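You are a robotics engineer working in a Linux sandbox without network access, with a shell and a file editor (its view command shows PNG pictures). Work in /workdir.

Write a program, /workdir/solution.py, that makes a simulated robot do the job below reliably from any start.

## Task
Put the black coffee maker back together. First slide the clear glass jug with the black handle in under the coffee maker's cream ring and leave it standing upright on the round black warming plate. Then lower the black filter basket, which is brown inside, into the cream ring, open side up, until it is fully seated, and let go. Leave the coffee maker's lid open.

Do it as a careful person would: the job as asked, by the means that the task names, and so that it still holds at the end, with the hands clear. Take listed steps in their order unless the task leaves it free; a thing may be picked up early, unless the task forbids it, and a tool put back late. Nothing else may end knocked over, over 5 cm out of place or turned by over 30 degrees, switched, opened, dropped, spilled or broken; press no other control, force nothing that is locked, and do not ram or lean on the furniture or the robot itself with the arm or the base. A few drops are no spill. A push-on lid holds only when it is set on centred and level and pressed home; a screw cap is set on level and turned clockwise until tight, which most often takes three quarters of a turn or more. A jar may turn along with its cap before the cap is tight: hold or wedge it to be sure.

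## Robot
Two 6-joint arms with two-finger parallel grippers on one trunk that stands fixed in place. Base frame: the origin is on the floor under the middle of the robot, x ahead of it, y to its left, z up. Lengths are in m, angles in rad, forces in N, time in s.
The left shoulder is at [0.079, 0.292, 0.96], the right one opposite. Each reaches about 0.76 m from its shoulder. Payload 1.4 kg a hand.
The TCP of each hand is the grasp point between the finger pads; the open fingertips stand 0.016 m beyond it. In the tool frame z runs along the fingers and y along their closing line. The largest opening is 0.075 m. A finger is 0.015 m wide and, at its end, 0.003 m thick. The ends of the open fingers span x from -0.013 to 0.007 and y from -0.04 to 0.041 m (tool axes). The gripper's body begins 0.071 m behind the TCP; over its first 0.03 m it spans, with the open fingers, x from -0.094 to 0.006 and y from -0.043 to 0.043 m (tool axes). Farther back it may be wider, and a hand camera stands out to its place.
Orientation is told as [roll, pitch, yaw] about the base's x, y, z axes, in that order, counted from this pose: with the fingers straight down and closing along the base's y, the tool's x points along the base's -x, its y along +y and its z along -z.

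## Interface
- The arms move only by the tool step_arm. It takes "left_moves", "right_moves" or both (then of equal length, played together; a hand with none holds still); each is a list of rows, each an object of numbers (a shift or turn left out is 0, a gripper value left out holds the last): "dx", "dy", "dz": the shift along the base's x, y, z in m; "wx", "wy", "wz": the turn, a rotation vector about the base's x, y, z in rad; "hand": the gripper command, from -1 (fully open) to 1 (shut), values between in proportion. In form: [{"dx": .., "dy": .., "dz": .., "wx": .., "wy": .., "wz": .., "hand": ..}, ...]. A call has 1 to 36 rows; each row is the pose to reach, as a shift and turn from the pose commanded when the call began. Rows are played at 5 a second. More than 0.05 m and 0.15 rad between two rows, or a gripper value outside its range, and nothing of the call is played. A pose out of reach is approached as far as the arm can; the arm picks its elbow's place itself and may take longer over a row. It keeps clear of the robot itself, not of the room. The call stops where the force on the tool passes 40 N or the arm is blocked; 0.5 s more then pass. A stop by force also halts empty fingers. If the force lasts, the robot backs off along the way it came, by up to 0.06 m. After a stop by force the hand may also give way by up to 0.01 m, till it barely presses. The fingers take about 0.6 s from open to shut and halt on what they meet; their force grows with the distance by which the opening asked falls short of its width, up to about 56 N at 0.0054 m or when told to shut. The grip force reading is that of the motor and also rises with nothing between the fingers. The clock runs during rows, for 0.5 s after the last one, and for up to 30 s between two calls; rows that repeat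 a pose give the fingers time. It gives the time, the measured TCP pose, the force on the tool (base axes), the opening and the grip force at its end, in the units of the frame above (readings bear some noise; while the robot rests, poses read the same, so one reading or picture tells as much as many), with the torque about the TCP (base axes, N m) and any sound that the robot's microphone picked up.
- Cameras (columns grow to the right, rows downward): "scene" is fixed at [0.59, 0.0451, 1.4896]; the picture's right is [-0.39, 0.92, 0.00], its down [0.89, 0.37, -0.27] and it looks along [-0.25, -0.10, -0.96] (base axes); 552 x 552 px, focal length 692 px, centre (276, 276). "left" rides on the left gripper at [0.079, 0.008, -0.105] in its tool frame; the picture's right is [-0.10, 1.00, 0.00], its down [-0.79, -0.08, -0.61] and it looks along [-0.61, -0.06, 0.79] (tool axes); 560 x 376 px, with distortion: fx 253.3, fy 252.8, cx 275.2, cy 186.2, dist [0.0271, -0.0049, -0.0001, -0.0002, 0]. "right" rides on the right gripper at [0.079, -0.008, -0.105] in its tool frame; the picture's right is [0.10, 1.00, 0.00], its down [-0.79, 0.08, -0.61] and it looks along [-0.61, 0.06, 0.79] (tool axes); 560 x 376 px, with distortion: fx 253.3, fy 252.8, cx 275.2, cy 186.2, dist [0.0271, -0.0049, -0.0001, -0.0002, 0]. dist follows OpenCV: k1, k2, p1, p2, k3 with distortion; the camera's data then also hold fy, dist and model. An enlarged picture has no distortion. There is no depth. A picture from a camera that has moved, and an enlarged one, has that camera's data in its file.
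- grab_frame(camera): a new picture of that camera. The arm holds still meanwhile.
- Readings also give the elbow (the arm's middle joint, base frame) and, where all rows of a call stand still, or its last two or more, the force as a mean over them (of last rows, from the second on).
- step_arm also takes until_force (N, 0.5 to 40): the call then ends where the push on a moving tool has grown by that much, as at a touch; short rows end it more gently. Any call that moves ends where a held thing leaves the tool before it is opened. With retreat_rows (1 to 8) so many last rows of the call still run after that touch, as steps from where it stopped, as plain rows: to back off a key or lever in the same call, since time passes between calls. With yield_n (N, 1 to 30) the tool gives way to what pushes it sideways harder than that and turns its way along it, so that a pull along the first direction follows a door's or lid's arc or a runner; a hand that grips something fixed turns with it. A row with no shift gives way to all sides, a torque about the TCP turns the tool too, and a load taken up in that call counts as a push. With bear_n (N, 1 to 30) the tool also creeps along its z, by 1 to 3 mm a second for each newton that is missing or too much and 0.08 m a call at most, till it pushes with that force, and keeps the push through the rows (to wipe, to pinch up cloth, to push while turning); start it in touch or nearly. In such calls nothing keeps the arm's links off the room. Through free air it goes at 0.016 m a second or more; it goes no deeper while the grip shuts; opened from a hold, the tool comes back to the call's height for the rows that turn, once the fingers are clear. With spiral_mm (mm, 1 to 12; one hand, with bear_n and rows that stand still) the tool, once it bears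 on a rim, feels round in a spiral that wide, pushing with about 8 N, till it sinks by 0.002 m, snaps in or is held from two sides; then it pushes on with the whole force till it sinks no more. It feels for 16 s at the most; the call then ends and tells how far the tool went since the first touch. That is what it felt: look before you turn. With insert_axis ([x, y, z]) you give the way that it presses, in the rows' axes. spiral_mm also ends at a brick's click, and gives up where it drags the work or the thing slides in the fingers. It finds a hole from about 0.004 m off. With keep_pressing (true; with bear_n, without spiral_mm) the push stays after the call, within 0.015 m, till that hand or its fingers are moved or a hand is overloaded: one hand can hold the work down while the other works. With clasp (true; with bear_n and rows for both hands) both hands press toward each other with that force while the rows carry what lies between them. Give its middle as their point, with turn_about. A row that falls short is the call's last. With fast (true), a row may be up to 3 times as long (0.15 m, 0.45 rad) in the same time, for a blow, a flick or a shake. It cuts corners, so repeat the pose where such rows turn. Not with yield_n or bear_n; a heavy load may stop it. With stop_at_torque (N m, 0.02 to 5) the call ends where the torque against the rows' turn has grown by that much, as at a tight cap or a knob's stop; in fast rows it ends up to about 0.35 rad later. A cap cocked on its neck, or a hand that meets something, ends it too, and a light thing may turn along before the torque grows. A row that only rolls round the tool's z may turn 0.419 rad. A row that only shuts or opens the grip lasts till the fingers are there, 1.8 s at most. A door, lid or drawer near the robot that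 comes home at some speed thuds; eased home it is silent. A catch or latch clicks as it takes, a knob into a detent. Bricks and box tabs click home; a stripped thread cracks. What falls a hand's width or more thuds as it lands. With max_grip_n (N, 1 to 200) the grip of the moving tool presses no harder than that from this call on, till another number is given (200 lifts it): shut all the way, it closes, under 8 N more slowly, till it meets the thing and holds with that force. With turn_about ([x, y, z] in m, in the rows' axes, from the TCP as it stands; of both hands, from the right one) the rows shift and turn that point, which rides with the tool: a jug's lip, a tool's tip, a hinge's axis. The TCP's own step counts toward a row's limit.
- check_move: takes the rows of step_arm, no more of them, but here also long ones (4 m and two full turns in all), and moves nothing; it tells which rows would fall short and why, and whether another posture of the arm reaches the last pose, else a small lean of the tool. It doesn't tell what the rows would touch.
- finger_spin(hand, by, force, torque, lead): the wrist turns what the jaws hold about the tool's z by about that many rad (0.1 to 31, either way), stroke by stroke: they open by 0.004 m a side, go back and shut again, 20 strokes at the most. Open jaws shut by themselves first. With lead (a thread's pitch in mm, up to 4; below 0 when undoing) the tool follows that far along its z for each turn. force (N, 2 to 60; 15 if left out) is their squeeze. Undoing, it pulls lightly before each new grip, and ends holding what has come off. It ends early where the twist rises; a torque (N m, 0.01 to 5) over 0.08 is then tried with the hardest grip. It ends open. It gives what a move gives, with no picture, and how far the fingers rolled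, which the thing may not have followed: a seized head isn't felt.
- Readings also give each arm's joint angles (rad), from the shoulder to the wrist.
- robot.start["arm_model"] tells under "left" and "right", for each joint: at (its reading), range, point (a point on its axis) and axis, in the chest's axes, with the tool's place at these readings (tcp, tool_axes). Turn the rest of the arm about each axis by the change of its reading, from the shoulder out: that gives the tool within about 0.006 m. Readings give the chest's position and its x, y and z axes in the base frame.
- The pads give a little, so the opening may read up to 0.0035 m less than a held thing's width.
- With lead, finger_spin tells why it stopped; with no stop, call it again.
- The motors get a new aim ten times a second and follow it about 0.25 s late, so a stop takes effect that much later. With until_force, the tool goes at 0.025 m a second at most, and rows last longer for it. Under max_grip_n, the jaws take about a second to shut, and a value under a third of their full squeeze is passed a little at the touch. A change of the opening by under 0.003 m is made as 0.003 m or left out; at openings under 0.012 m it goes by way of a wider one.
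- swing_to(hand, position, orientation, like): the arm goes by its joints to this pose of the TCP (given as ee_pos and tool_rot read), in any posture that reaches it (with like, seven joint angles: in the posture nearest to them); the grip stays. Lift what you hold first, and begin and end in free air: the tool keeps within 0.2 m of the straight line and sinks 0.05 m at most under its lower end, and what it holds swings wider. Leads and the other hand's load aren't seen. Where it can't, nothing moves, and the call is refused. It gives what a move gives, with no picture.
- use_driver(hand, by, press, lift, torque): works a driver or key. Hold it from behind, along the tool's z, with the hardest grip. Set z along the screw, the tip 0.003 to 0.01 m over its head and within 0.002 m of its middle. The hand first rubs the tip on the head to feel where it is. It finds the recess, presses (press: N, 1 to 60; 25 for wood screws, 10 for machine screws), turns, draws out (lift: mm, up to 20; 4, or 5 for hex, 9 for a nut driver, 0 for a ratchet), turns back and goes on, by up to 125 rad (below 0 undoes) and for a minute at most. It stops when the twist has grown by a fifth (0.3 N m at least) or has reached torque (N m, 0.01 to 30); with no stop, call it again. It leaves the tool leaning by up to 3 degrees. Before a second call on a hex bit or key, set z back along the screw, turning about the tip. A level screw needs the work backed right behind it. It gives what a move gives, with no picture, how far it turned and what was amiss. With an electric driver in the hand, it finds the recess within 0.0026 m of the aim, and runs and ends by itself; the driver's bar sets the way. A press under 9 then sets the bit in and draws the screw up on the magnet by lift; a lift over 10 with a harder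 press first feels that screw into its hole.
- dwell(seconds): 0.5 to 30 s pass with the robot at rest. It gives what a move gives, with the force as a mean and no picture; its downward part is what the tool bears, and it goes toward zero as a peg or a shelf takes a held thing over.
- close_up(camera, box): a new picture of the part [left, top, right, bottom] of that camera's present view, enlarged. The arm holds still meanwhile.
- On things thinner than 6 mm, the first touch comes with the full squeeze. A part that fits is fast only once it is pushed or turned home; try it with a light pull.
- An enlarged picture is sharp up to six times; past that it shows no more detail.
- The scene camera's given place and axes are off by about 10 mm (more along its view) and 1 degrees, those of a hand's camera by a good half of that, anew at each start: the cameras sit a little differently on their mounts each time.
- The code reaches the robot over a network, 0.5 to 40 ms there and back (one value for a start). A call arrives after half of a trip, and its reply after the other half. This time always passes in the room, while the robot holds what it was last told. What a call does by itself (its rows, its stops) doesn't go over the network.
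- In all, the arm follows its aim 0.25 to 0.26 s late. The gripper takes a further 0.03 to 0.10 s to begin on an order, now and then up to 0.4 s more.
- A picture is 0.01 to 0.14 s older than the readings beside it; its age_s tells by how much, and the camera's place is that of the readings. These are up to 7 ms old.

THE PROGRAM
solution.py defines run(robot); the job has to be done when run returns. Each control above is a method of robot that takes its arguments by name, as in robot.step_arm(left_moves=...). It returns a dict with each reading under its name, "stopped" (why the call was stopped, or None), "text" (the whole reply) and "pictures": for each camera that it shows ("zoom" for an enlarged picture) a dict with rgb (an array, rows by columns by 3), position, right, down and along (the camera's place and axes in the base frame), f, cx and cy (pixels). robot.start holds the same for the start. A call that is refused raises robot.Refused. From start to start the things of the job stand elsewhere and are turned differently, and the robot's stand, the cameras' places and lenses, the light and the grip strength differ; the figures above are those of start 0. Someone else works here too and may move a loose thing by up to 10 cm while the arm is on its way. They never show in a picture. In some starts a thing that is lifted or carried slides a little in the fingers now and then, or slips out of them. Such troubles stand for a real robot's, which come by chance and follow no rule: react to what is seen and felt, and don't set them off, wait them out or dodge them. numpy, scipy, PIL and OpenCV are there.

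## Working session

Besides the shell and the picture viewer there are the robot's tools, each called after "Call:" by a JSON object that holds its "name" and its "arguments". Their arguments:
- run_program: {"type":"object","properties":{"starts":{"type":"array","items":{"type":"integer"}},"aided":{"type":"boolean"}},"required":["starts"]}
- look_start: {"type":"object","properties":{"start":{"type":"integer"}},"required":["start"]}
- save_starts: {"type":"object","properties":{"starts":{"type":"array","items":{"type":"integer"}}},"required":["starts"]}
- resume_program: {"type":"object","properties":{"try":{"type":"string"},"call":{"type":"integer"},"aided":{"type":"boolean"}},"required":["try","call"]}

Start 0 reads:
t: 0.0
left_ee_pos: [0.3609, 0.1613, 0.9146]
left_tool_rot: [0.003, -0.003, -0.001]
left_wrist_force: [-0.4, 0.6, -0.4]
left_torque: [-0.01, 0.01, -0.03]
left_grip_width: 0.075
left_grip_force: 0.0
left_joint angles: [0.384, 0.403, 0.0, 1.599, 1.138, 1.574, 0.382]
left_elbow: [0.175, 0.2541, 1.203]
right_ee_pos: [0.3689, -0.1412, 0.8677]
right_tool_rot: [0.009, -0.004, 0.0]
right_wrist_force: [-0.4, -0.7, -0.6]
right_torque: [0.01, -0.01, 0.0]
right_grip_width: 0.075
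right_grip_force: 0.2
right_joint angles: [0.421, 0.503, 0.0, 1.644, 0.988, 1.564, 0.421]
right_elbow: [0.1942, -0.2401, 1.1912]
chest position: [-0.0002, 0.0001, 0.9601]
chest axes: [[1.0, 0.0, 0.0], [0.0, 1.0, 0.0], [0.0, 0.0, 1.0]]
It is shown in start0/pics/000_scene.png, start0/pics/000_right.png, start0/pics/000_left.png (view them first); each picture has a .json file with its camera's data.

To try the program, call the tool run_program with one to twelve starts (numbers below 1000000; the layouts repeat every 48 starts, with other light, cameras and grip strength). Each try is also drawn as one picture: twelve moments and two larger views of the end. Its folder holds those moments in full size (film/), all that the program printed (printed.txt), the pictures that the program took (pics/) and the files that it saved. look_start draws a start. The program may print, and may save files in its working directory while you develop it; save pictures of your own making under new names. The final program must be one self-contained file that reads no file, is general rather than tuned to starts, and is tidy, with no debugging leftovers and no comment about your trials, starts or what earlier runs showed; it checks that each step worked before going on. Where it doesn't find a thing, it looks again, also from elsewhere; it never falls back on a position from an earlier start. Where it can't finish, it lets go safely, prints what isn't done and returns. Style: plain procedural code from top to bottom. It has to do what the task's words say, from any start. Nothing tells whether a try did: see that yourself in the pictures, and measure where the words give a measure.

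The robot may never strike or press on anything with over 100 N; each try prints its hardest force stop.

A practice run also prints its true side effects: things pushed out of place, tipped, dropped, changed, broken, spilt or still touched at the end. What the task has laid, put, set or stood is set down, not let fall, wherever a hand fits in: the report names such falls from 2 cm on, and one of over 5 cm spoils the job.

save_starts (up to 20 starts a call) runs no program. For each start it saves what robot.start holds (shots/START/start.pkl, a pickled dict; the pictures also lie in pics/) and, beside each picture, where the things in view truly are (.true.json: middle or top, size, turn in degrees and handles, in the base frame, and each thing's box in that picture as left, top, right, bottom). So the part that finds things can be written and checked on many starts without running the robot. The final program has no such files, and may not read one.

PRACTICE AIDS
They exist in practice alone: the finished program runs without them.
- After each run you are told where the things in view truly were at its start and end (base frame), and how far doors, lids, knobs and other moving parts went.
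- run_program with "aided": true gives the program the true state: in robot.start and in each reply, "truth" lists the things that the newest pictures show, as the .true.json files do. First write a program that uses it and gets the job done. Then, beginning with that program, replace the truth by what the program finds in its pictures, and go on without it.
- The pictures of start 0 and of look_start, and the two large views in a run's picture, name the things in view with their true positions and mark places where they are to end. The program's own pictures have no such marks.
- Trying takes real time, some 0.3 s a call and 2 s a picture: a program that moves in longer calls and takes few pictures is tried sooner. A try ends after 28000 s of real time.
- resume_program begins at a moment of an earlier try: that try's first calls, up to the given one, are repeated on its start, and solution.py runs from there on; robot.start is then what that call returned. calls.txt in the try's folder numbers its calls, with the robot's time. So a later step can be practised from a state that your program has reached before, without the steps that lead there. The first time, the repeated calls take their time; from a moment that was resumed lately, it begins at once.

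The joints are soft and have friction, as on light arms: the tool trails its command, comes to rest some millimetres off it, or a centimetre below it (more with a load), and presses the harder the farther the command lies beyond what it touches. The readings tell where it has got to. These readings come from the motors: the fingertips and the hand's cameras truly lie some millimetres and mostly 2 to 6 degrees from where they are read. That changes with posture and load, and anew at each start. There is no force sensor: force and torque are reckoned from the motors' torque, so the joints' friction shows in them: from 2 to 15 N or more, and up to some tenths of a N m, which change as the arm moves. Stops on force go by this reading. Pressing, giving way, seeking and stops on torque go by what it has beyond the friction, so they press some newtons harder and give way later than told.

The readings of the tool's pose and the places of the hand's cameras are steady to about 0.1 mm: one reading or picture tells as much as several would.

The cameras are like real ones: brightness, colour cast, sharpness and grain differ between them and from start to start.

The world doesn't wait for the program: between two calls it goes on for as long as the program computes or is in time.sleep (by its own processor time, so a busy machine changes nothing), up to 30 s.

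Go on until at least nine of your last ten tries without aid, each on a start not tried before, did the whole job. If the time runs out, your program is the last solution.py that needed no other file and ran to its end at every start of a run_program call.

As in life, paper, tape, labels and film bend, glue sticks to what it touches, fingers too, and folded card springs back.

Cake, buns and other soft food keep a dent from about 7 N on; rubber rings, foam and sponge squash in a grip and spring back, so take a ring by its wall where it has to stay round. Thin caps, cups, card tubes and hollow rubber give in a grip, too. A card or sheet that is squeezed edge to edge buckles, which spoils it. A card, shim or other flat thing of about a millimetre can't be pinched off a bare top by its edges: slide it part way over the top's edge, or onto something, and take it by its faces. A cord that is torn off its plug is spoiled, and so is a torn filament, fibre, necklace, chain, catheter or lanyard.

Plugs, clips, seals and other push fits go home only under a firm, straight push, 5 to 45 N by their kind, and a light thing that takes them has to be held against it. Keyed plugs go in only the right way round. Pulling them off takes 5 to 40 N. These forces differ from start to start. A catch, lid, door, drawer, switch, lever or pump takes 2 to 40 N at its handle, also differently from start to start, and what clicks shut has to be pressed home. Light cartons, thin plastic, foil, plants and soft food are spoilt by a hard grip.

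```bash
cd /workdir; ls -laR . | head -50; cat start0/pics/*.json; nproc; free -g; python3 -c "import cv2, scipy, numpy; print(cv2.__version__, scipy.__version__, numpy.__version__)"; pip list 2>/dev/null
```

```text
.:
total 16
drwxr-xr-x  4 agent agent 4096 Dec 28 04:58 .
drwxr-xr-x 22 root  root  4096 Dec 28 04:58 ..
drwxr-xr-x  2 agent agent 4096 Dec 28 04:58 pics
drwxr-xr-x  3 agent agent 4096 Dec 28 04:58 start0

./pics:
total 8
drwxr-xr-x 2 agent agent 4096 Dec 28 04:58 .
drwxr-xr-x 4 agent agent 4096 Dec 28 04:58 ..

./start0:
total 12
drwxr-xr-x 3 agent agent 4096 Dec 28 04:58 .
drwxr-xr-x 4 agent agent 4096 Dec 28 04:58 ..
drwxr-xr-x 2 agent agent 4096 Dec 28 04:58 pics

./start0/pics:
total 1068
drwxr-xr-x 2 agent agent   4096 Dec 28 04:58 .
drwxr-xr-x 3 agent agent   4096 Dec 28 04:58 ..
-rw-r--r-- 1 agent agent    276 Jan  1  1970 000_left.json
-rw-r--r-- 1 agent agent 312449 Jan  1  1970 000_left.png
-rw-r--r-- 1 agent agent    277 Jan  1  1970 000_right.json
-rw-r--r-- 1 agent agent 276592 Jan  1  1970 000_right.png
-rw-r--r-- 1 agent agent    196 Jan  1  1970 000_scene.json
-rw-r--r-- 1 agent agent 477605 Jan  1  1970 000_scene.png
{"position": [0.2813, 0.169, 1.0193], "right": [0.0995, 0.995, 0.0037], "down": [0.7853, -0.0809, 0.6138], "along": [0.611, -0.0581, -0.7895], "f": 253.3, "cx": 275.2, "cy": 186.2, "fy": 252.8, "dist": [0.0271, -0.0049, -0.0001, -0.0002, 0], "model": "radial", "age_s": 0.053}{"position": [0.2894, -0.1499, 0.972], "right": [-0.0974, 0.9952, 0.0093], "down": [0.7858, 0.0711, 0.6143], "along": [0.6107, 0.0671, -0.789], "f": 253.3, "cx": 275.2, "cy": 186.2, "fy": 252.8, "dist": [0.0271, -0.0049, -0.0001, -0.0002, 0], "model": "radial", "age_s": 0.051}{"position": [0.59, 0.0451, 1.4896], "right": [-0.3867, 0.9222, 0.0], "down": [0.8885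, 0.3726, -0.2678], "along": [-0.2469, -0.1035, -0.9635], "f": 691.6, "cx": 276.0, "cy": 276.0, "age_s": 0.027}2
               total        used        free      shared  buff/cache   available
Mem:               3           0           3           0           0           3
Swap:              0           0           0
4.12.0 1.16.1 2.3.5
```

View /workdir/start0/pics/000_scene.png

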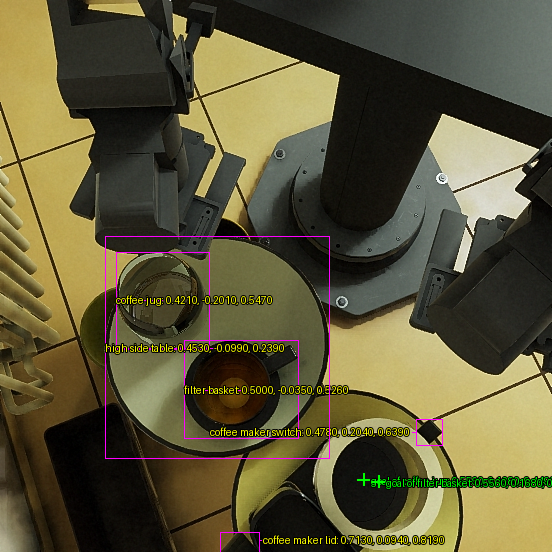

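View /workdir/start0/pics/000_right.png

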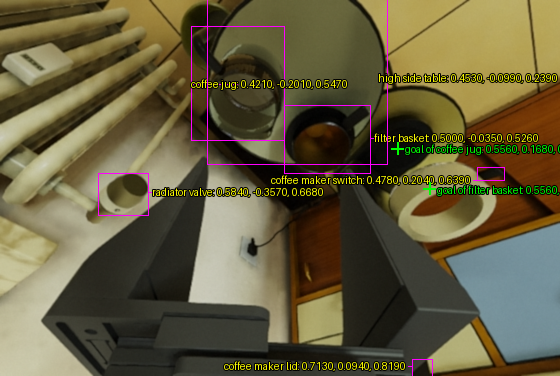

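View /workdir/start0/pics/000_left.png

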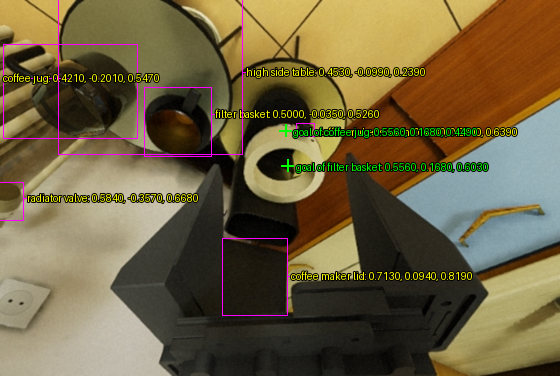

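Call:
{"name": "save_starts", "arguments": {"starts": [0,1,2,3,4,5,6,7,8,9,10,11,12,13,14,15,16,17,18,19]}}

```text
shots/0: start.pkl, pics/000_scene.true.json, pics/000_right.true.json, pics/000_left.true.json
shots/1: start.pkl, pics/000_scene.true.json, pics/000_right.true.json, pics/000_left.true.json
shots/2: start.pkl, pics/000_scene.true.json, pics/000_right.true.json, pics/000_left.true.json
shots/3: start.pkl, pics/000_scene.true.json, pics/000_right.true.json, pics/000_left.true.json
shots/4: start.pkl, pics/000_scene.true.json, pics/000_right.true.json, pics/000_left.true.json
shots/5: start.pkl, pics/000_scene.true.json, pics/000_right.true.json, pics/000_left.true.json
shots/6: start.pkl, pics/000_scene.true.json, pics/000_right.true.json, pics/000_left.true.json
shots/7: start.pkl, pics/000_scene.true.json, pics/000_right.true.json, pics/000_left.true.json
shots/8: start.pkl, pics/000_scene.true.json, pics/000_right.true.json, pics/000_left.true.json
shots/9: start.pkl, pics/000_scene.true.json, pics/000_right.true.json, pics/000_left.true.json
shots/10: start.pkl, pics/000_scene.true.json, pics/000_right.true.json, pics/000_left.true.json
shots/11: start.pkl, pics/000_scene.true.json, pics/000_right.true.json, pics/000_left.true.json
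shots/12: start.pkl, pics/000_scene.true.json, pics/000_right.true.json, pics/000_left.true.json
shots/13: start.pkl, pics/000_scene.true.json, pics/000_right.true.json, pics/000_left.true.json
shots/14: start.pkl, pics/000_scene.true.json, pics/000_right.true.json, pics/000_left.true.json
shots/15: start.pkl, pics/000_scene.true.json, pics/000_right.true.json, pics/000_left.true.json
shots/16: start.pkl, pics/000_scene.true.json, pics/000_right.true.json, pics/000_left.true.json
shots/17: start.pkl, pics/000_scene.true.json, pics/000_right.true.json, pics/000_left.true.json
shots/18: start.pkl, pics/000_scene.true.json, pics/000_right.true.json, pics/000_left.true.json
shots/19: start.pkl, pics/000_scene.true.json, pics/000_right.true.json, pics/000_left.true.json
```

Call:
{"name": "look_start", "arguments": {"start": 1}}

```text
t: 0.0
left_ee_pos: [0.344, 0.1964, 0.9138]
left_tool_rot: [0.005, -0.007, 0.002]
left_wrist_force: [0.7, 0.0, -0.2]
left_torque: [0.03, -0.01, -0.02]
left_grip_width: 0.075
left_grip_force: 0.0
left_joint angles: [0.309, 0.297, 0.0, 1.747, 1.093, 1.578, 0.311]
left_elbow: [0.1519, 0.27, 1.2119]
right_ee_pos: [0.3728, -0.1287, 0.8764]
right_tool_rot: [0.007, -0.002, 0.002]
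right_wrist_force: [0.4, -1.0, 0.4]
right_torque: [-0.01, -0.02, 0.0]
right_grip_width: 0.075
right_grip_force: 0.1
right_joint angles: [0.445, 0.527, 0.0, 1.571, 1.04, 1.564, 0.443]
right_elbow: [0.1981, -0.234, 1.1881]
chest position: [-0.0, 0.0001, 0.9599]
chest axes: [[1.0, 0.0, 0.0], [0.0, 1.0, 0.0], [0.0, 0.0, 1.0]]
pictures: runs/002_start1/pics/000_scene.png, runs/002_start1/pics/000_right.png, runs/002_start1/pics/000_left.png
```

```bash
cd /workdir; ls -R shots/0; for f in shots/0/pics/*.true.json; do echo $f; cat $f; echo; done; python3 -c "
import pickle
d=pickle.load(open('shots/0/start.pkl','rb'))
for k,v in d.items():
    if k=='pictures':
        for c,p in v.items(): print(c,{a:(b.shape if hasattr(b,'shape') and len(b.shape)==3 else b) for a,b in p.items()})
    else: print(k,repr(v))
"
```

```text
shots/0:
pics
start.pkl

shots/0/pics:
000_left.json
000_left.png
000_left.true.json
000_right.json
000_right.png
000_right.true.json
000_scene.json
000_scene.png
000_scene.true.json
shots/0/pics/000_left.true.json
{"time_s": 0.0, "things": [{"name": "coffee jug", "centre": [0.421, -0.201, 0.547], "size": [0.168, 0.12, 0.135], "yaw": -135.0, "tilt": 0, "foot_top_z": [0.48, 0.615], "handles": [[0.369, -0.253, 0.55]], "box": [3, 44, 137, 138]}, {"name": "warming plate", "top": [0.556, 0.168, 0.449], "size": [0.08, 0.08], "yaw": -115.0}, {"name": "filter basket", "centre": [0.5, -0.035, 0.526], "size": [0.164, 0.132, 0.092], "yaw": 143.0, "tilt": 0, "foot_top_z": [0.48, 0.572], "handles": [[0.449, 0.004, 0.555]], "box": [144, 87, 211, 156]}, {"name": "basket holder", "top": [0.556, 0.168, 0.603], "size": [0.06, 0.06], "yaw": -115.0}, {"name": "coffee maker switch", "centre": [0.478, 0.204, 0.639], "handles": [[0.474, 0.206, 0.642]], "moves": "turns", "axis": [-0.42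, -0.91, 0.0], "pivot": [0.489, 0.199, 0.634], "now": 0.0, "shut_open": [0.0, 50.0], "box": [296, 123, 314, 136]}, {"name": "radiator valve", "centre": [0.584, -0.357, 0.668], "handles": [[0.578, -0.352, 0.668]], "moves": "turns", "axis": [-0.71, 0.71, 0.0], "pivot": [0.608, -0.382, 0.668], "now": 0.0, "shut_open": [0.0, 250.0], "box": [-16, 182, 23, 220]}, {"name": "coffee maker lid", "centre": [0.713, 0.094, 0.819], "handles": [[0.733, 0.085, 0.946]], "moves": "turns", "axis": [0.42, 0.91, 0.0], "pivot": [0.694, 0.103, 0.71], "now": 100.0, "shut_open": [0.0, 100.0], "box": [222, 238, 287, 315]}, {"name": "high side table", "centre": [0.453, -0.099, 0.239], "size": [0.32, 0.312, 0.482], "yaw": -135.0, "tilt": 0, "foot_top_z": [-0.002, 0.48], "box": [58, -8, 242, 154]}]}
shots/0/pics/000_right.true.json
{"time_s": 0.0, "things": [{"name": "coffee jug", "centre": [0.421, -0.201, 0.547], "size": [0.168, 0.12, 0.135], "yaw": -135.0, "tilt": 0, "foot_top_z": [0.48, 0.615], "handles": [[0.369, -0.253, 0.55]], "box": [191, 26, 284, 140]}, {"name": "warming plate", "top": [0.556, 0.168, 0.449], "size": [0.08, 0.08], "yaw": -115.0}, {"name": "filter basket", "centre": [0.5, -0.035, 0.526], "size": [0.164, 0.132, 0.092], "yaw": 143.0, "tilt": 0, "foot_top_z": [0.48, 0.572], "handles": [[0.449, 0.004, 0.555]], "box": [284, 105, 370, 173]}, {"name": "basket holder", "top": [0.556, 0.168, 0.603], "size": [0.06, 0.06], "yaw": -115.0}, {"name": "coffee maker switch", "centre": [0.478, 0.204, 0.639], "handles": [[0.474, 0.206, 0.642]], "moves": "turns", "axis": [-0.42, -0.91, 0.0], "pivot": [0.489, 0.199, 0.634], "now": 0.0, "shut_open": [0.0, 50.0], "box": [477, 167, 504, 180]}, {"name": "radiator valve", "centre": [0.584, -0.357, 0.668], "handles": [[0.578, -0.352, 0.668]], "moves":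 "turns", "axis": [-0.71, 0.71, 0.0], "pivot": [0.608, -0.382, 0.668], "now": 0.0, "shut_open": [0.0, 250.0], "box": [98, 173, 148, 215]}, {"name": "coffee maker lid", "centre": [0.713, 0.094, 0.819], "handles": [[0.733, 0.085, 0.946]], "moves": "turns", "axis": [0.42, 0.91, 0.0], "pivot": [0.694, 0.103, 0.71], "now": 100.0, "shut_open": [0.0, 100.0], "box": [412, 359, 432, 380]}, {"name": "high side table", "centre": [0.453, -0.099, 0.239], "size": [0.32, 0.312, 0.482], "yaw": -135.0, "tilt": 0, "foot_top_z": [-0.002, 0.48], "box": [207, -7, 387, 164]}]}
shots/0/pics/000_scene.true.json
{"time_s": 0.0, "things": [{"name": "coffee jug", "centre": [0.421, -0.201, 0.547], "size": [0.168, 0.12, 0.135], "yaw": -135.0, "tilt": 0, "foot_top_z": [0.48, 0.615], "handles": [[0.369, -0.253, 0.55]], "box": [116, 252, 209, 349]}, {"name": "warming plate", "top": [0.556, 0.168, 0.449], "size": [0.08, 0.08], "yaw": -115.0}, {"name": "filter basket", "centre": [0.5, -0.035, 0.526], "size": [0.164, 0.132, 0.092], "yaw": 143.0, "tilt": 0, "foot_top_z": [0.48, 0.572], "handles": [[0.449, 0.004, 0.555]], "box": [184, 340, 298, 438]}, {"name": "basket holder", "top": [0.556, 0.168, 0.603], "size": [0.06, 0.06], "yaw": -115.0}, {"name": "coffee maker switch", "centre": [0.478, 0.204, 0.639], "handles": [[0.474, 0.206, 0.642]], "moves": "turns", "axis": [-0.42, -0.91, 0.0], "pivot": [0.489, 0.199, 0.634], "now": 0.0, "shut_open": [0.0, 50.0], "box": [416, 419, 442, 445]}, {"name": "radiator valve", "centre": [0.584, -0.357, 0.668], "handles": [[0.578, -0.352, 0.668]], "moves": "turns", "axis": [-0.71, 0.71, 0.0], "pivot": [0.608, -0.382, 0.668], "now": 0.0, "shut_open": [0.0, 250.0]}, {"name": "coffee maker lid", "centre": [0.713, 0.094, 0.819], "handles": [[0.733, 0.085, 0.946]], "moves": "turns",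 "axis": [0.42, 0.91, 0.0], "pivot": [0.694, 0.103, 0.71], "now": 100.0, "shut_open": [0.0, 100.0], "box": [220, 532, 259, 552]}, {"name": "high side table", "centre": [0.453, -0.099, 0.239], "size": [0.32, 0.312, 0.482], "yaw": -135.0, "tilt": 0, "foot_top_z": [-0.002, 0.48], "box": [105, 236, 329, 458]}]}
stopped None
text 't: 0.0\nleft_ee_pos: [0.3609, 0.1613, 0.9146]\nleft_tool_rot: [0.003, -0.003, -0.001]\nleft_wrist_force: [-0.4, 0.6, -0.4]\nleft_torque: [-0.01, 0.01, -0.03]\nleft_grip_width: 0.075\nleft_grip_force: 0.0\nleft_joint angles: [0.384, 0.403, 0.0, 1.599, 1.138, 1.574, 0.382]\nleft_elbow: [0.175, 0.2541, 1.203]\nright_ee_pos: [0.3689, -0.1412, 0.8677]\nright_tool_rot: [0.009, -0.004, 0.0]\nright_wrist_force: [-0.4, -0.7, -0.6]\nright_torque: [0.01, -0.01, 0.0]\nright_grip_width: 0.075\nright_grip_force: 0.2\nright_joint angles: [0.421, 0.503, 0.0, 1.644, 0.988, 1.564, 0.421]\nright_elbow: [0.1942, -0.2401, 1.1912]\nchest position: [-0.0002, 0.0001, 0.9601]\nchest axes: [[1.0, 0.0, 0.0], [0.0, 1.0, 0.0], [0.0, 0.0, 1.0]]'
t 0.0
left_ee_pos [0.3609, 0.1613, 0.9146]
left_tool_rot [0.003, -0.003, -0.001]
left_wrist_force [-0.4, 0.6, -0.4]
left_torque [-0.01, 0.01, -0.03]
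left_grip_width 0.075
left_grip_force 0.0
left_joint angles [0.384, 0.403, 0.0, 1.599, 1.138, 1.574, 0.382]
left_elbow [0.175, 0.2541, 1.203]
right_ee_pos [0.3689, -0.1412, 0.8677]
right_tool_rot [0.009, -0.004, 0.0]
right_wrist_force [-0.4, -0.7, -0.6]
right_torque [0.01, -0.01, 0.0]
right_grip_width 0.075
right_grip_force 0.2
right_joint angles [0.421, 0.503, 0.0, 1.644, 0.988, 1.564, 0.421]
right_elbow [0.1942, -0.2401, 1.1912]
chest position [-0.0002, 0.0001, 0.9601]
chest axes [[1.0, 0.0, 0.0], [0.0, 1.0, 0.0], [0.0, 0.0, 1.0]]
scene {'position': array([0.59  , 0.0451, 1.4896]), 'right': array([-0.3867,  0.9222,  0.    ]), 'down': array([ 0.8885,  0.3726, -0.2678]), 'along': array([-0.2469, -0.1035, -0.9635]), 'f': 691.6, 'cx': 276.0, 'cy': 276.0, 'age_s': 0.027, 'rgb': (552, 552, 3)}
right {'position': array([ 0.2894, -0.1499,  0.972 ]), 'right': array([-0.0974,  0.9952,  0.0093]), 'down': array([0.7858, 0.0711, 0.6143]), 'along': array([ 0.6107,  0.0671, -0.789 ]), 'f': 253.3, 'cx': 275.2, 'cy': 186.2, 'fy': 252.8, 'dist': array([ 0.0271, -0.0049, -0.0001, -0.0002,  0.    ]), 'model': 'radial', 'age_s': 0.051, 'rgb': (376, 560, 3)}
left {'position': array([0.2813, 0.169 , 1.0193]), 'right': array([0.0995, 0.995 , 0.0037]), 'down': array([ 0.7853, -0.0809,  0.6138]), 'along': array([ 0.611 , -0.0581, -0.7895]), 'f': 253.3, 'cx': 275.2, 'cy': 186.2, 'fy': 252.8, 'dist': array([ 0.0271, -0.0049, -0.0001, -0.0002,  0.    ]), 'model': 'radial', 'age_s': 0.053, 'rgb': (376, 560, 3)}
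arm_model {'left': {'at': [0.38432, 0.40335, 0.0, 1.59802, 1.13813, 1.57499, 0.3831], 'range': [[-2.58309, 3.01942], [-1.53589, 2.05949], [0.0, 0.0], [0.03491, 3.05433], [-1.53589, 1.53589], [0.03491, 3.10669], [-2.05949, 2.05949]], 'point': [[0.06, 0.3, -0.0409], [0.0785, 0.2925, 0.0], [0.0785, 0.2925, 0.0], [0.1746, 0.2536, 0.2428], [0.4042, 0.1608, 0.1951], [0.441, 0.1459, 0.1212], [0.4045, 0.1609, 0.0858]], 'axis': [[0.0, 0.0, -1.0], [0.3749, 0.9271, 0.0], [0.0, 0.0, 0.0], [0.3749, 0.9271, 0.0], [0.3749, 0.9271, 0.0], [0.9271, -0.3749, 0.0021], [-0.0036, -0.0031, 1.0]], 'slides': [False, False, False, False, False, False, False], 'tcp': [0.361, 0.1613, -0.0453], 'tool_axes': [[-1.0, 0.0012, -0.0036], [0.0012, 1.0, 0.0032], [0.0036, 0.0031, -1.0]]}, 'right': {'at': [0.42028, 0.50283, 0.0, 1.64445, 0.98786, 1.56382, 0.41975], 'range': [[-2.58309, 3.01942], [-1.53589, 2.05949], [0.0, 0.0], [0.03491, 3.05433], [-1.53589, 1.53589], [0.03491, 3.10669], [-2.05949, 2.05949]], 'point': [[0.06, -0.3, -0.0409], [0.0782, -0.2918, 0.0], [0.0782, -0.2918, 0.0], [0.1944, -0.2399, 0.2313], [0.4118, -0.1428, 0.1481], [0.4483, -0.1265, 0.0744], [0.4123, -0.1423, 0.0388]], 'axis': [[0.0, 0.0, 1.0], [-0.4079, 0.913, 0.0], [0.0, 0.0, 0.0], [-0.4079, 0.913, 0.0], [-0.4079, 0.913, 0.0], [-0.913, -0.4079, -0.0065], [0.0031, 0.0091, -1.0]], 'slides': [False, False, False, False, False, False, False], 'tcp': [0.3688, -0.1411, -0.0923], 'tool_axes': [[-1.0, -0.0004, -0.0031], [-0.0004, 1.0, 0.0091], [0.0031, 0.0091, -1.0]]}}
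```

Call:
{"name": "save_starts", "arguments": {"starts": [20,21,22,23,24,25,26,27,28,29,30,31,32,33,34,35]}}

```text
shots/20: start.pkl, pics/000_scene.true.json, pics/000_right.true.json, pics/000_left.true.json
shots/21: start.pkl, pics/000_scene.true.json, pics/000_right.true.json, pics/000_left.true.json
shots/22: start.pkl, pics/000_scene.true.json, pics/000_right.true.json, pics/000_left.true.json
shots/23: start.pkl, pics/000_scene.true.json, pics/000_right.true.json, pics/000_left.true.json
shots/24: start.pkl, pics/000_scene.true.json, pics/000_right.true.json, pics/000_left.true.json
shots/25: start.pkl, pics/000_scene.true.json, pics/000_right.true.json, pics/000_left.true.json
shots/26: start.pkl, pics/000_scene.true.json, pics/000_right.true.json, pics/000_left.true.json
shots/27: start.pkl, pics/000_scene.true.json, pics/000_right.true.json, pics/000_left.true.json
shots/28: start.pkl, pics/000_scene.true.json, pics/000_right.true.json, pics/000_left.true.json
shots/29: start.pkl, pics/000_scene.true.json, pics/000_right.true.json, pics/000_left.true.json
shots/30: start.pkl, pics/000_scene.true.json, pics/000_right.true.json, pics/000_left.true.json
shots/31: start.pkl, pics/000_scene.true.json, pics/000_right.true.json, pics/000_left.true.json
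shots/32: start.pkl, pics/000_scene.true.json, pics/000_right.true.json, pics/000_left.true.json
shots/33: start.pkl, pics/000_scene.true.json, pics/000_right.true.json, pics/000_left.true.json
shots/34: start.pkl, pics/000_scene.true.json, pics/000_right.true.json, pics/000_left.true.json
shots/35: start.pkl, pics/000_scene.true.json, pics/000_right.true.json, pics/000_left.true.json
```

```bash
cd /workdir; mkdir -p dev view; cat > dev/common.py <<'E'
import json,pickle,numpy as np,cv2,glob
def truth(s):
    d={}
    for c in ('scene','left','right'):
        for t in json.load(open(f'/workdir/shots/{s}/pics/000_{c}.true.json'))['things']:
            d[t['name']]=t
    return d
def start(s): return pickle.load(open(f'/workdir/shots/{s}/start.pkl','rb'))
def sheet(ims,cols,path,scale=1):
    h=max(i.shape[0] for i in ims);w=max(i.shape[1] for i in ims)
    rows=(len(ims)+cols-1)//cols
    o=np.zeros((rows*h,cols*w,3),np.uint8)
    for k,i in enumerate(ims):
        o[k//cols*h:k//cols*h+i.shape[0],k%cols*w:k%cols*w+i.shape[1]]=i
    if scale!=1:o=cv2.resize(o,None,fx=scale,fy=scale,interpolation=cv2.INTER_AREA if scale<1 else cv2.INTER_CUBIC)
    cv2.imwrite(path,o[...,::-1])
E
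cd dev; python3 -c "
from common import *
for s in range(36):
    t=truth(s);st=start(s)
    j=t.get('coffee jug');b=t.get('filter basket');p=t.get('warming plate');h=t.get('basket holder')
    print(s,'J',j['centre'],j['yaw'],j['size'],'B',b['centre'],b['yaw'],b['size'],'P',p and p['top'],p and p['yaw'],h and h['top'][2], st['scene']['position'] if 'scene' in st else st['pictures']['scene']['position'])
print(set(k for s in range(36) for k in truth(s)))
ims=[]
for s in range(12):
    im=start(s)['pictures']['scene']['rgb'].copy();cv2.putText(im,str(s),(5,25),0,0.9,(255,0,0),2);ims.append(im)
sheet(ims,4,'../view/a.png',0.85)
"
```

```text
0 J [0.421, -0.201, 0.547] -135.0 [0.168, 0.12, 0.135] B [0.5, -0.035, 0.526] 143.0 [0.164, 0.132, 0.092] P [0.556, 0.168, 0.449] -115.0 0.603 [0.59   0.0451 1.4896]
1 J [0.421, -0.201, 0.547] -135.0 [0.168, 0.12, 0.135] B [0.476, -0.014, 0.526] 140.0 [0.164, 0.132, 0.092] P [0.556, 0.168, 0.449] -115.0 0.603 [ 0.2437 -0.7568  1.0213]
2 J [0.457, -0.165, 0.547] -135.0 [0.168, 0.12, 0.135] B [0.416, -0.004, 0.526] -138.0 [0.164, 0.132, 0.092] P [0.591, 0.203, 0.449] -115.0 0.603 [0.3729 0.7685 1.0013]
3 J [0.518, -0.184, 0.547] 42.0 [0.168, 0.12, 0.135] B [0.416, -0.006, 0.526] 132.0 [0.164, 0.132, 0.092] P [0.591, 0.203, 0.449] -115.0 0.603 [ 0.1519 -0.7119  1.0052]
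4 J [0.54, -0.155, 0.547] 41.0 [0.168, 0.12, 0.135] B [0.421, -0.046, 0.526] 47.0 [0.164, 0.132, 0.092] P [0.556, 0.168, 0.449] -115.0 0.603 [0.6249 0.0475 1.4695]
5 J [0.397, -0.196, 0.547] -47.0 [0.168, 0.12, 0.135] B [0.481, -0.024, 0.526] 133.0 [0.164, 0.132, 0.092] P [0.556, 0.168, 0.449] -115.0 0.603 [ 0.2971 -0.7927  1.0163]
6 J [0.514, -0.266, 0.547] -119.0 [0.168, 0.12, 0.135] B [0.4, -0.103, 0.526] -131.0 [0.164, 0.132, 0.092] P [0.556, 0.097, 0.449] -115.0 0.603 [0.7248 0.004  1.4375]
7 J [0.522, -0.175, 0.547] 41.0 [0.168, 0.12, 0.135] B [0.416, -0.021, 0.526] 138.0 [0.164, 0.132, 0.092] P [0.556, 0.168, 0.449] -115.0 0.603 [ 0.5879 -0.1026  1.4814]
8 J [0.484, -0.195, 0.547] 45.0 [0.168, 0.12, 0.135] B [0.455, -0.025, 0.526] -135.0 [0.164, 0.132, 0.092] P [0.556, 0.168, 0.449] -115.0 0.603 [0.301  0.7234 0.9858]
9 J [0.476, -0.221, 0.547] 56.0 [0.168, 0.12, 0.135] B [0.399, -0.062, 0.526] 52.0 [0.164, 0.132, 0.092] P [0.556, 0.168, 0.449] -115.0 0.603 [ 0.1277 -0.7597  0.9632]
10 J [0.543, -0.167, 0.547] 30.0 [0.168, 0.12, 0.135] B [0.455, -0.025, 0.526] -135.0 [0.164, 0.132, 0.092] P [0.556, 0.168, 0.449] -115.0 0.603 [ 0.5551 -0.065   1.5765]
11 J [0.603, -0.176, 0.547] -48.0 [0.168, 0.12, 0.135] B [0.526, -0.025, 0.526] -135.0 [0.164, 0.132, 0.092] P [0.627, 0.168, 0.449] -115.0 0.603 [ 0.14   -0.3092  1.8771]
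12 J [0.552, -0.146, 0.547] 35.0 [0.168, 0.12, 0.135] B [0.405, -0.041, 0.526] 133.0 [0.164, 0.132, 0.092] P [0.556, 0.168, 0.449] -115.0 0.603 [0.5554 0.0836 1.4794]
13 J [0.414, -0.215, 0.547] 138.0 [0.168, 0.12, 0.135] B [0.455, -0.025, 0.526] -135.0 [0.164, 0.132, 0.092] P [0.556, 0.168, 0.449] -115.0 0.603 [0.5529 0.0881 1.5033]
14 J [0.549, -0.219, 0.547] -142.0 [0.168, 0.12, 0.135] B [0.526, -0.025, 0.526] -135.0 [0.164, 0.132, 0.092] P [0.627, 0.168, 0.449] -115.0 0.603 [0.3442 0.7077 0.997 ]
15 J [0.486, -0.215, 0.547] -122.0 [0.168, 0.12, 0.135] B [0.455, -0.025, 0.526] -135.0 [0.164, 0.132, 0.092] P [0.556, 0.168, 0.449] -115.0 0.603 [ 0.5184 -0.0119  1.5059]
16 J [0.524, -0.249, 0.547] 51.0 [0.168, 0.12, 0.135] B [0.442, -0.091, 0.526] -142.0 [0.164, 0.132, 0.092] P [0.556, 0.097, 0.449] -115.0 0.603 [ 0.661  -0.1115  1.4583]
17 J [0.469, -0.2, 0.547] -49.0 [0.168, 0.12, 0.135] B [0.526, -0.025, 0.526] -135.0 [0.164, 0.132, 0.092] P [0.627, 0.168, 0.449] -115.0 0.603 [0.5374 0.103  1.5078]
18 J [0.457, -0.236, 0.547] -135.0 [0.168, 0.12, 0.135] B [0.512, -0.059, 0.526] 134.0 [0.164, 0.132, 0.092] P [0.591, 0.132, 0.449] -115.0 0.603 [0.5084 0.0822 1.4939]
19 J [0.539, -0.164, 0.547] -126.0 [0.168, 0.12, 0.135] B [0.491, 0.01, 0.526] -135.0 [0.164, 0.132, 0.092] P [0.591, 0.203, 0.449] -115.0 0.603 [0.0214 0.5972 1.0089]
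20 J [0.401, -0.124, 0.547] -117.0 [0.168, 0.12, 0.135] B [0.519, 0.021, 0.526] 138.0 [0.164, 0.132, 0.092] P [0.591, 0.203, 0.449] -115.0 0.603 [0.2892 0.0532 1.5083]
21 J [0.507, -0.188, 0.547] -134.0 [0.168, 0.12, 0.135] B [0.443, -0.021, 0.526] 136.0 [0.164, 0.132, 0.092] P [0.556, 0.168, 0.449] -115.0 0.603 [0.5953 0.1013 1.4732]
22 J [0.353, -0.186, 0.547] 132.0 [0.168, 0.12, 0.135] B [0.465, -0.062, 0.526] -46.0 [0.164, 0.132, 0.092] P [0.521, 0.132, 0.449] -115.0 0.603 [0.772  0.1935 1.7559]
23 J [0.504, -0.181, 0.547] 47.0 [0.168, 0.12, 0.135] B [0.455, -0.025, 0.526] -135.0 [0.164, 0.132, 0.092] P [0.556, 0.168, 0.449] -115.0 0.603 [0.6222 0.2167 1.4437]
24 J [0.53, -0.17, 0.547] 55.0 [0.168, 0.12, 0.135] B [0.356, -0.077, 0.526] -43.0 [0.164, 0.132, 0.092] P [0.521, 0.132, 0.449] -115.0 0.603 [ 0.6145 -0.213   1.4487]
25 J [0.457, -0.165, 0.547] -135.0 [0.168, 0.12, 0.135] B [0.416, -0.003, 0.526] -136.0 [0.164, 0.132, 0.092] P [0.591, 0.203, 0.449] -115.0 0.603 [0.1765 0.0825 1.4725]
26 J [0.349, -0.217, 0.547] 138.0 [0.168, 0.12, 0.135] B [0.425, -0.074, 0.526] 137.0 [0.164, 0.132, 0.092] P [0.521, 0.132, 0.449] -115.0 0.603 [ 0.6307 -0.0771  1.4684]
27 J [0.457, -0.165, 0.547] -135.0 [0.168, 0.12, 0.135] B [0.564, -0.029, 0.526] 139.0 [0.164, 0.132, 0.092] P [0.591, 0.203, 0.449] -115.0 0.603 [ 0.487  -0.1576  2.2584]
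28 J [0.485, -0.212, 0.547] 55.0 [0.168, 0.12, 0.135] B [0.455, -0.025, 0.526] -135.0 [0.164, 0.132, 0.092] P [0.556, 0.168, 0.449] -115.0 0.603 [ 0.6803 -0.1992  1.4616]
29 J [0.347, -0.127, 0.547] -169.0 [0.168, 0.12, 0.135] B [0.497, -0.024, 0.526] 133.0 [0.164, 0.132, 0.092] P [0.556, 0.168, 0.449] -115.0 0.603 [0.6347 0.1219 1.4637]
30 J [0.528, -0.173, 0.547] -129.0 [0.168, 0.12, 0.135] B [0.491, 0.01, 0.526] -135.0 [0.164, 0.132, 0.092] P [0.591, 0.203, 0.449] -115.0 0.603 [0.7527 0.1131 1.8709]
31 J [0.421, -0.201, 0.547] -135.0 [0.168, 0.12, 0.135] B [0.396, -0.017, 0.526] -133.0 [0.164, 0.132, 0.092] P [0.556, 0.168, 0.449] -115.0 0.603 [0.2264 0.0914 1.4859]
32 J [0.445, -0.257, 0.547] -143.0 [0.168, 0.12, 0.135] B [0.42, -0.061, 0.526] -135.0 [0.164, 0.132, 0.092] P [0.521, 0.132, 0.449] -115.0 0.603 [0.0944 0.0412 1.4363]
33 J [0.405, -0.257, 0.547] -55.0 [0.168, 0.12, 0.135] B [0.493, -0.101, 0.526] 137.0 [0.164, 0.132, 0.092] P [0.521, 0.132, 0.449] -115.0 0.603 [ 0.5975 -0.2477  1.8335]
34 J [0.541, -0.161, 0.547] 37.0 [0.168, 0.12, 0.135] B [0.455, -0.025, 0.526] -135.0 [0.164, 0.132, 0.092] P [0.556, 0.168, 0.449] -115.0 0.603 [0.6056 0.1461 1.4612]
35 J [0.51, -0.238, 0.547] 45.0 [0.168, 0.12, 0.135] B [0.455, -0.096, 0.526] -135.0 [0.164, 0.132, 0.092] P [0.556, 0.097, 0.449] -115.0 0.603 [ 0.6811 -0.0051  1.8075]
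{'seasoning bottle', 'coffee maker', 'high side table', 'radiator valve', 'floor cloth', 'basket holder', 'filter basket', 'coffee jug', 'coffee maker switch', 'warming plate', 'coffee maker lid', 'jar candle'}
```

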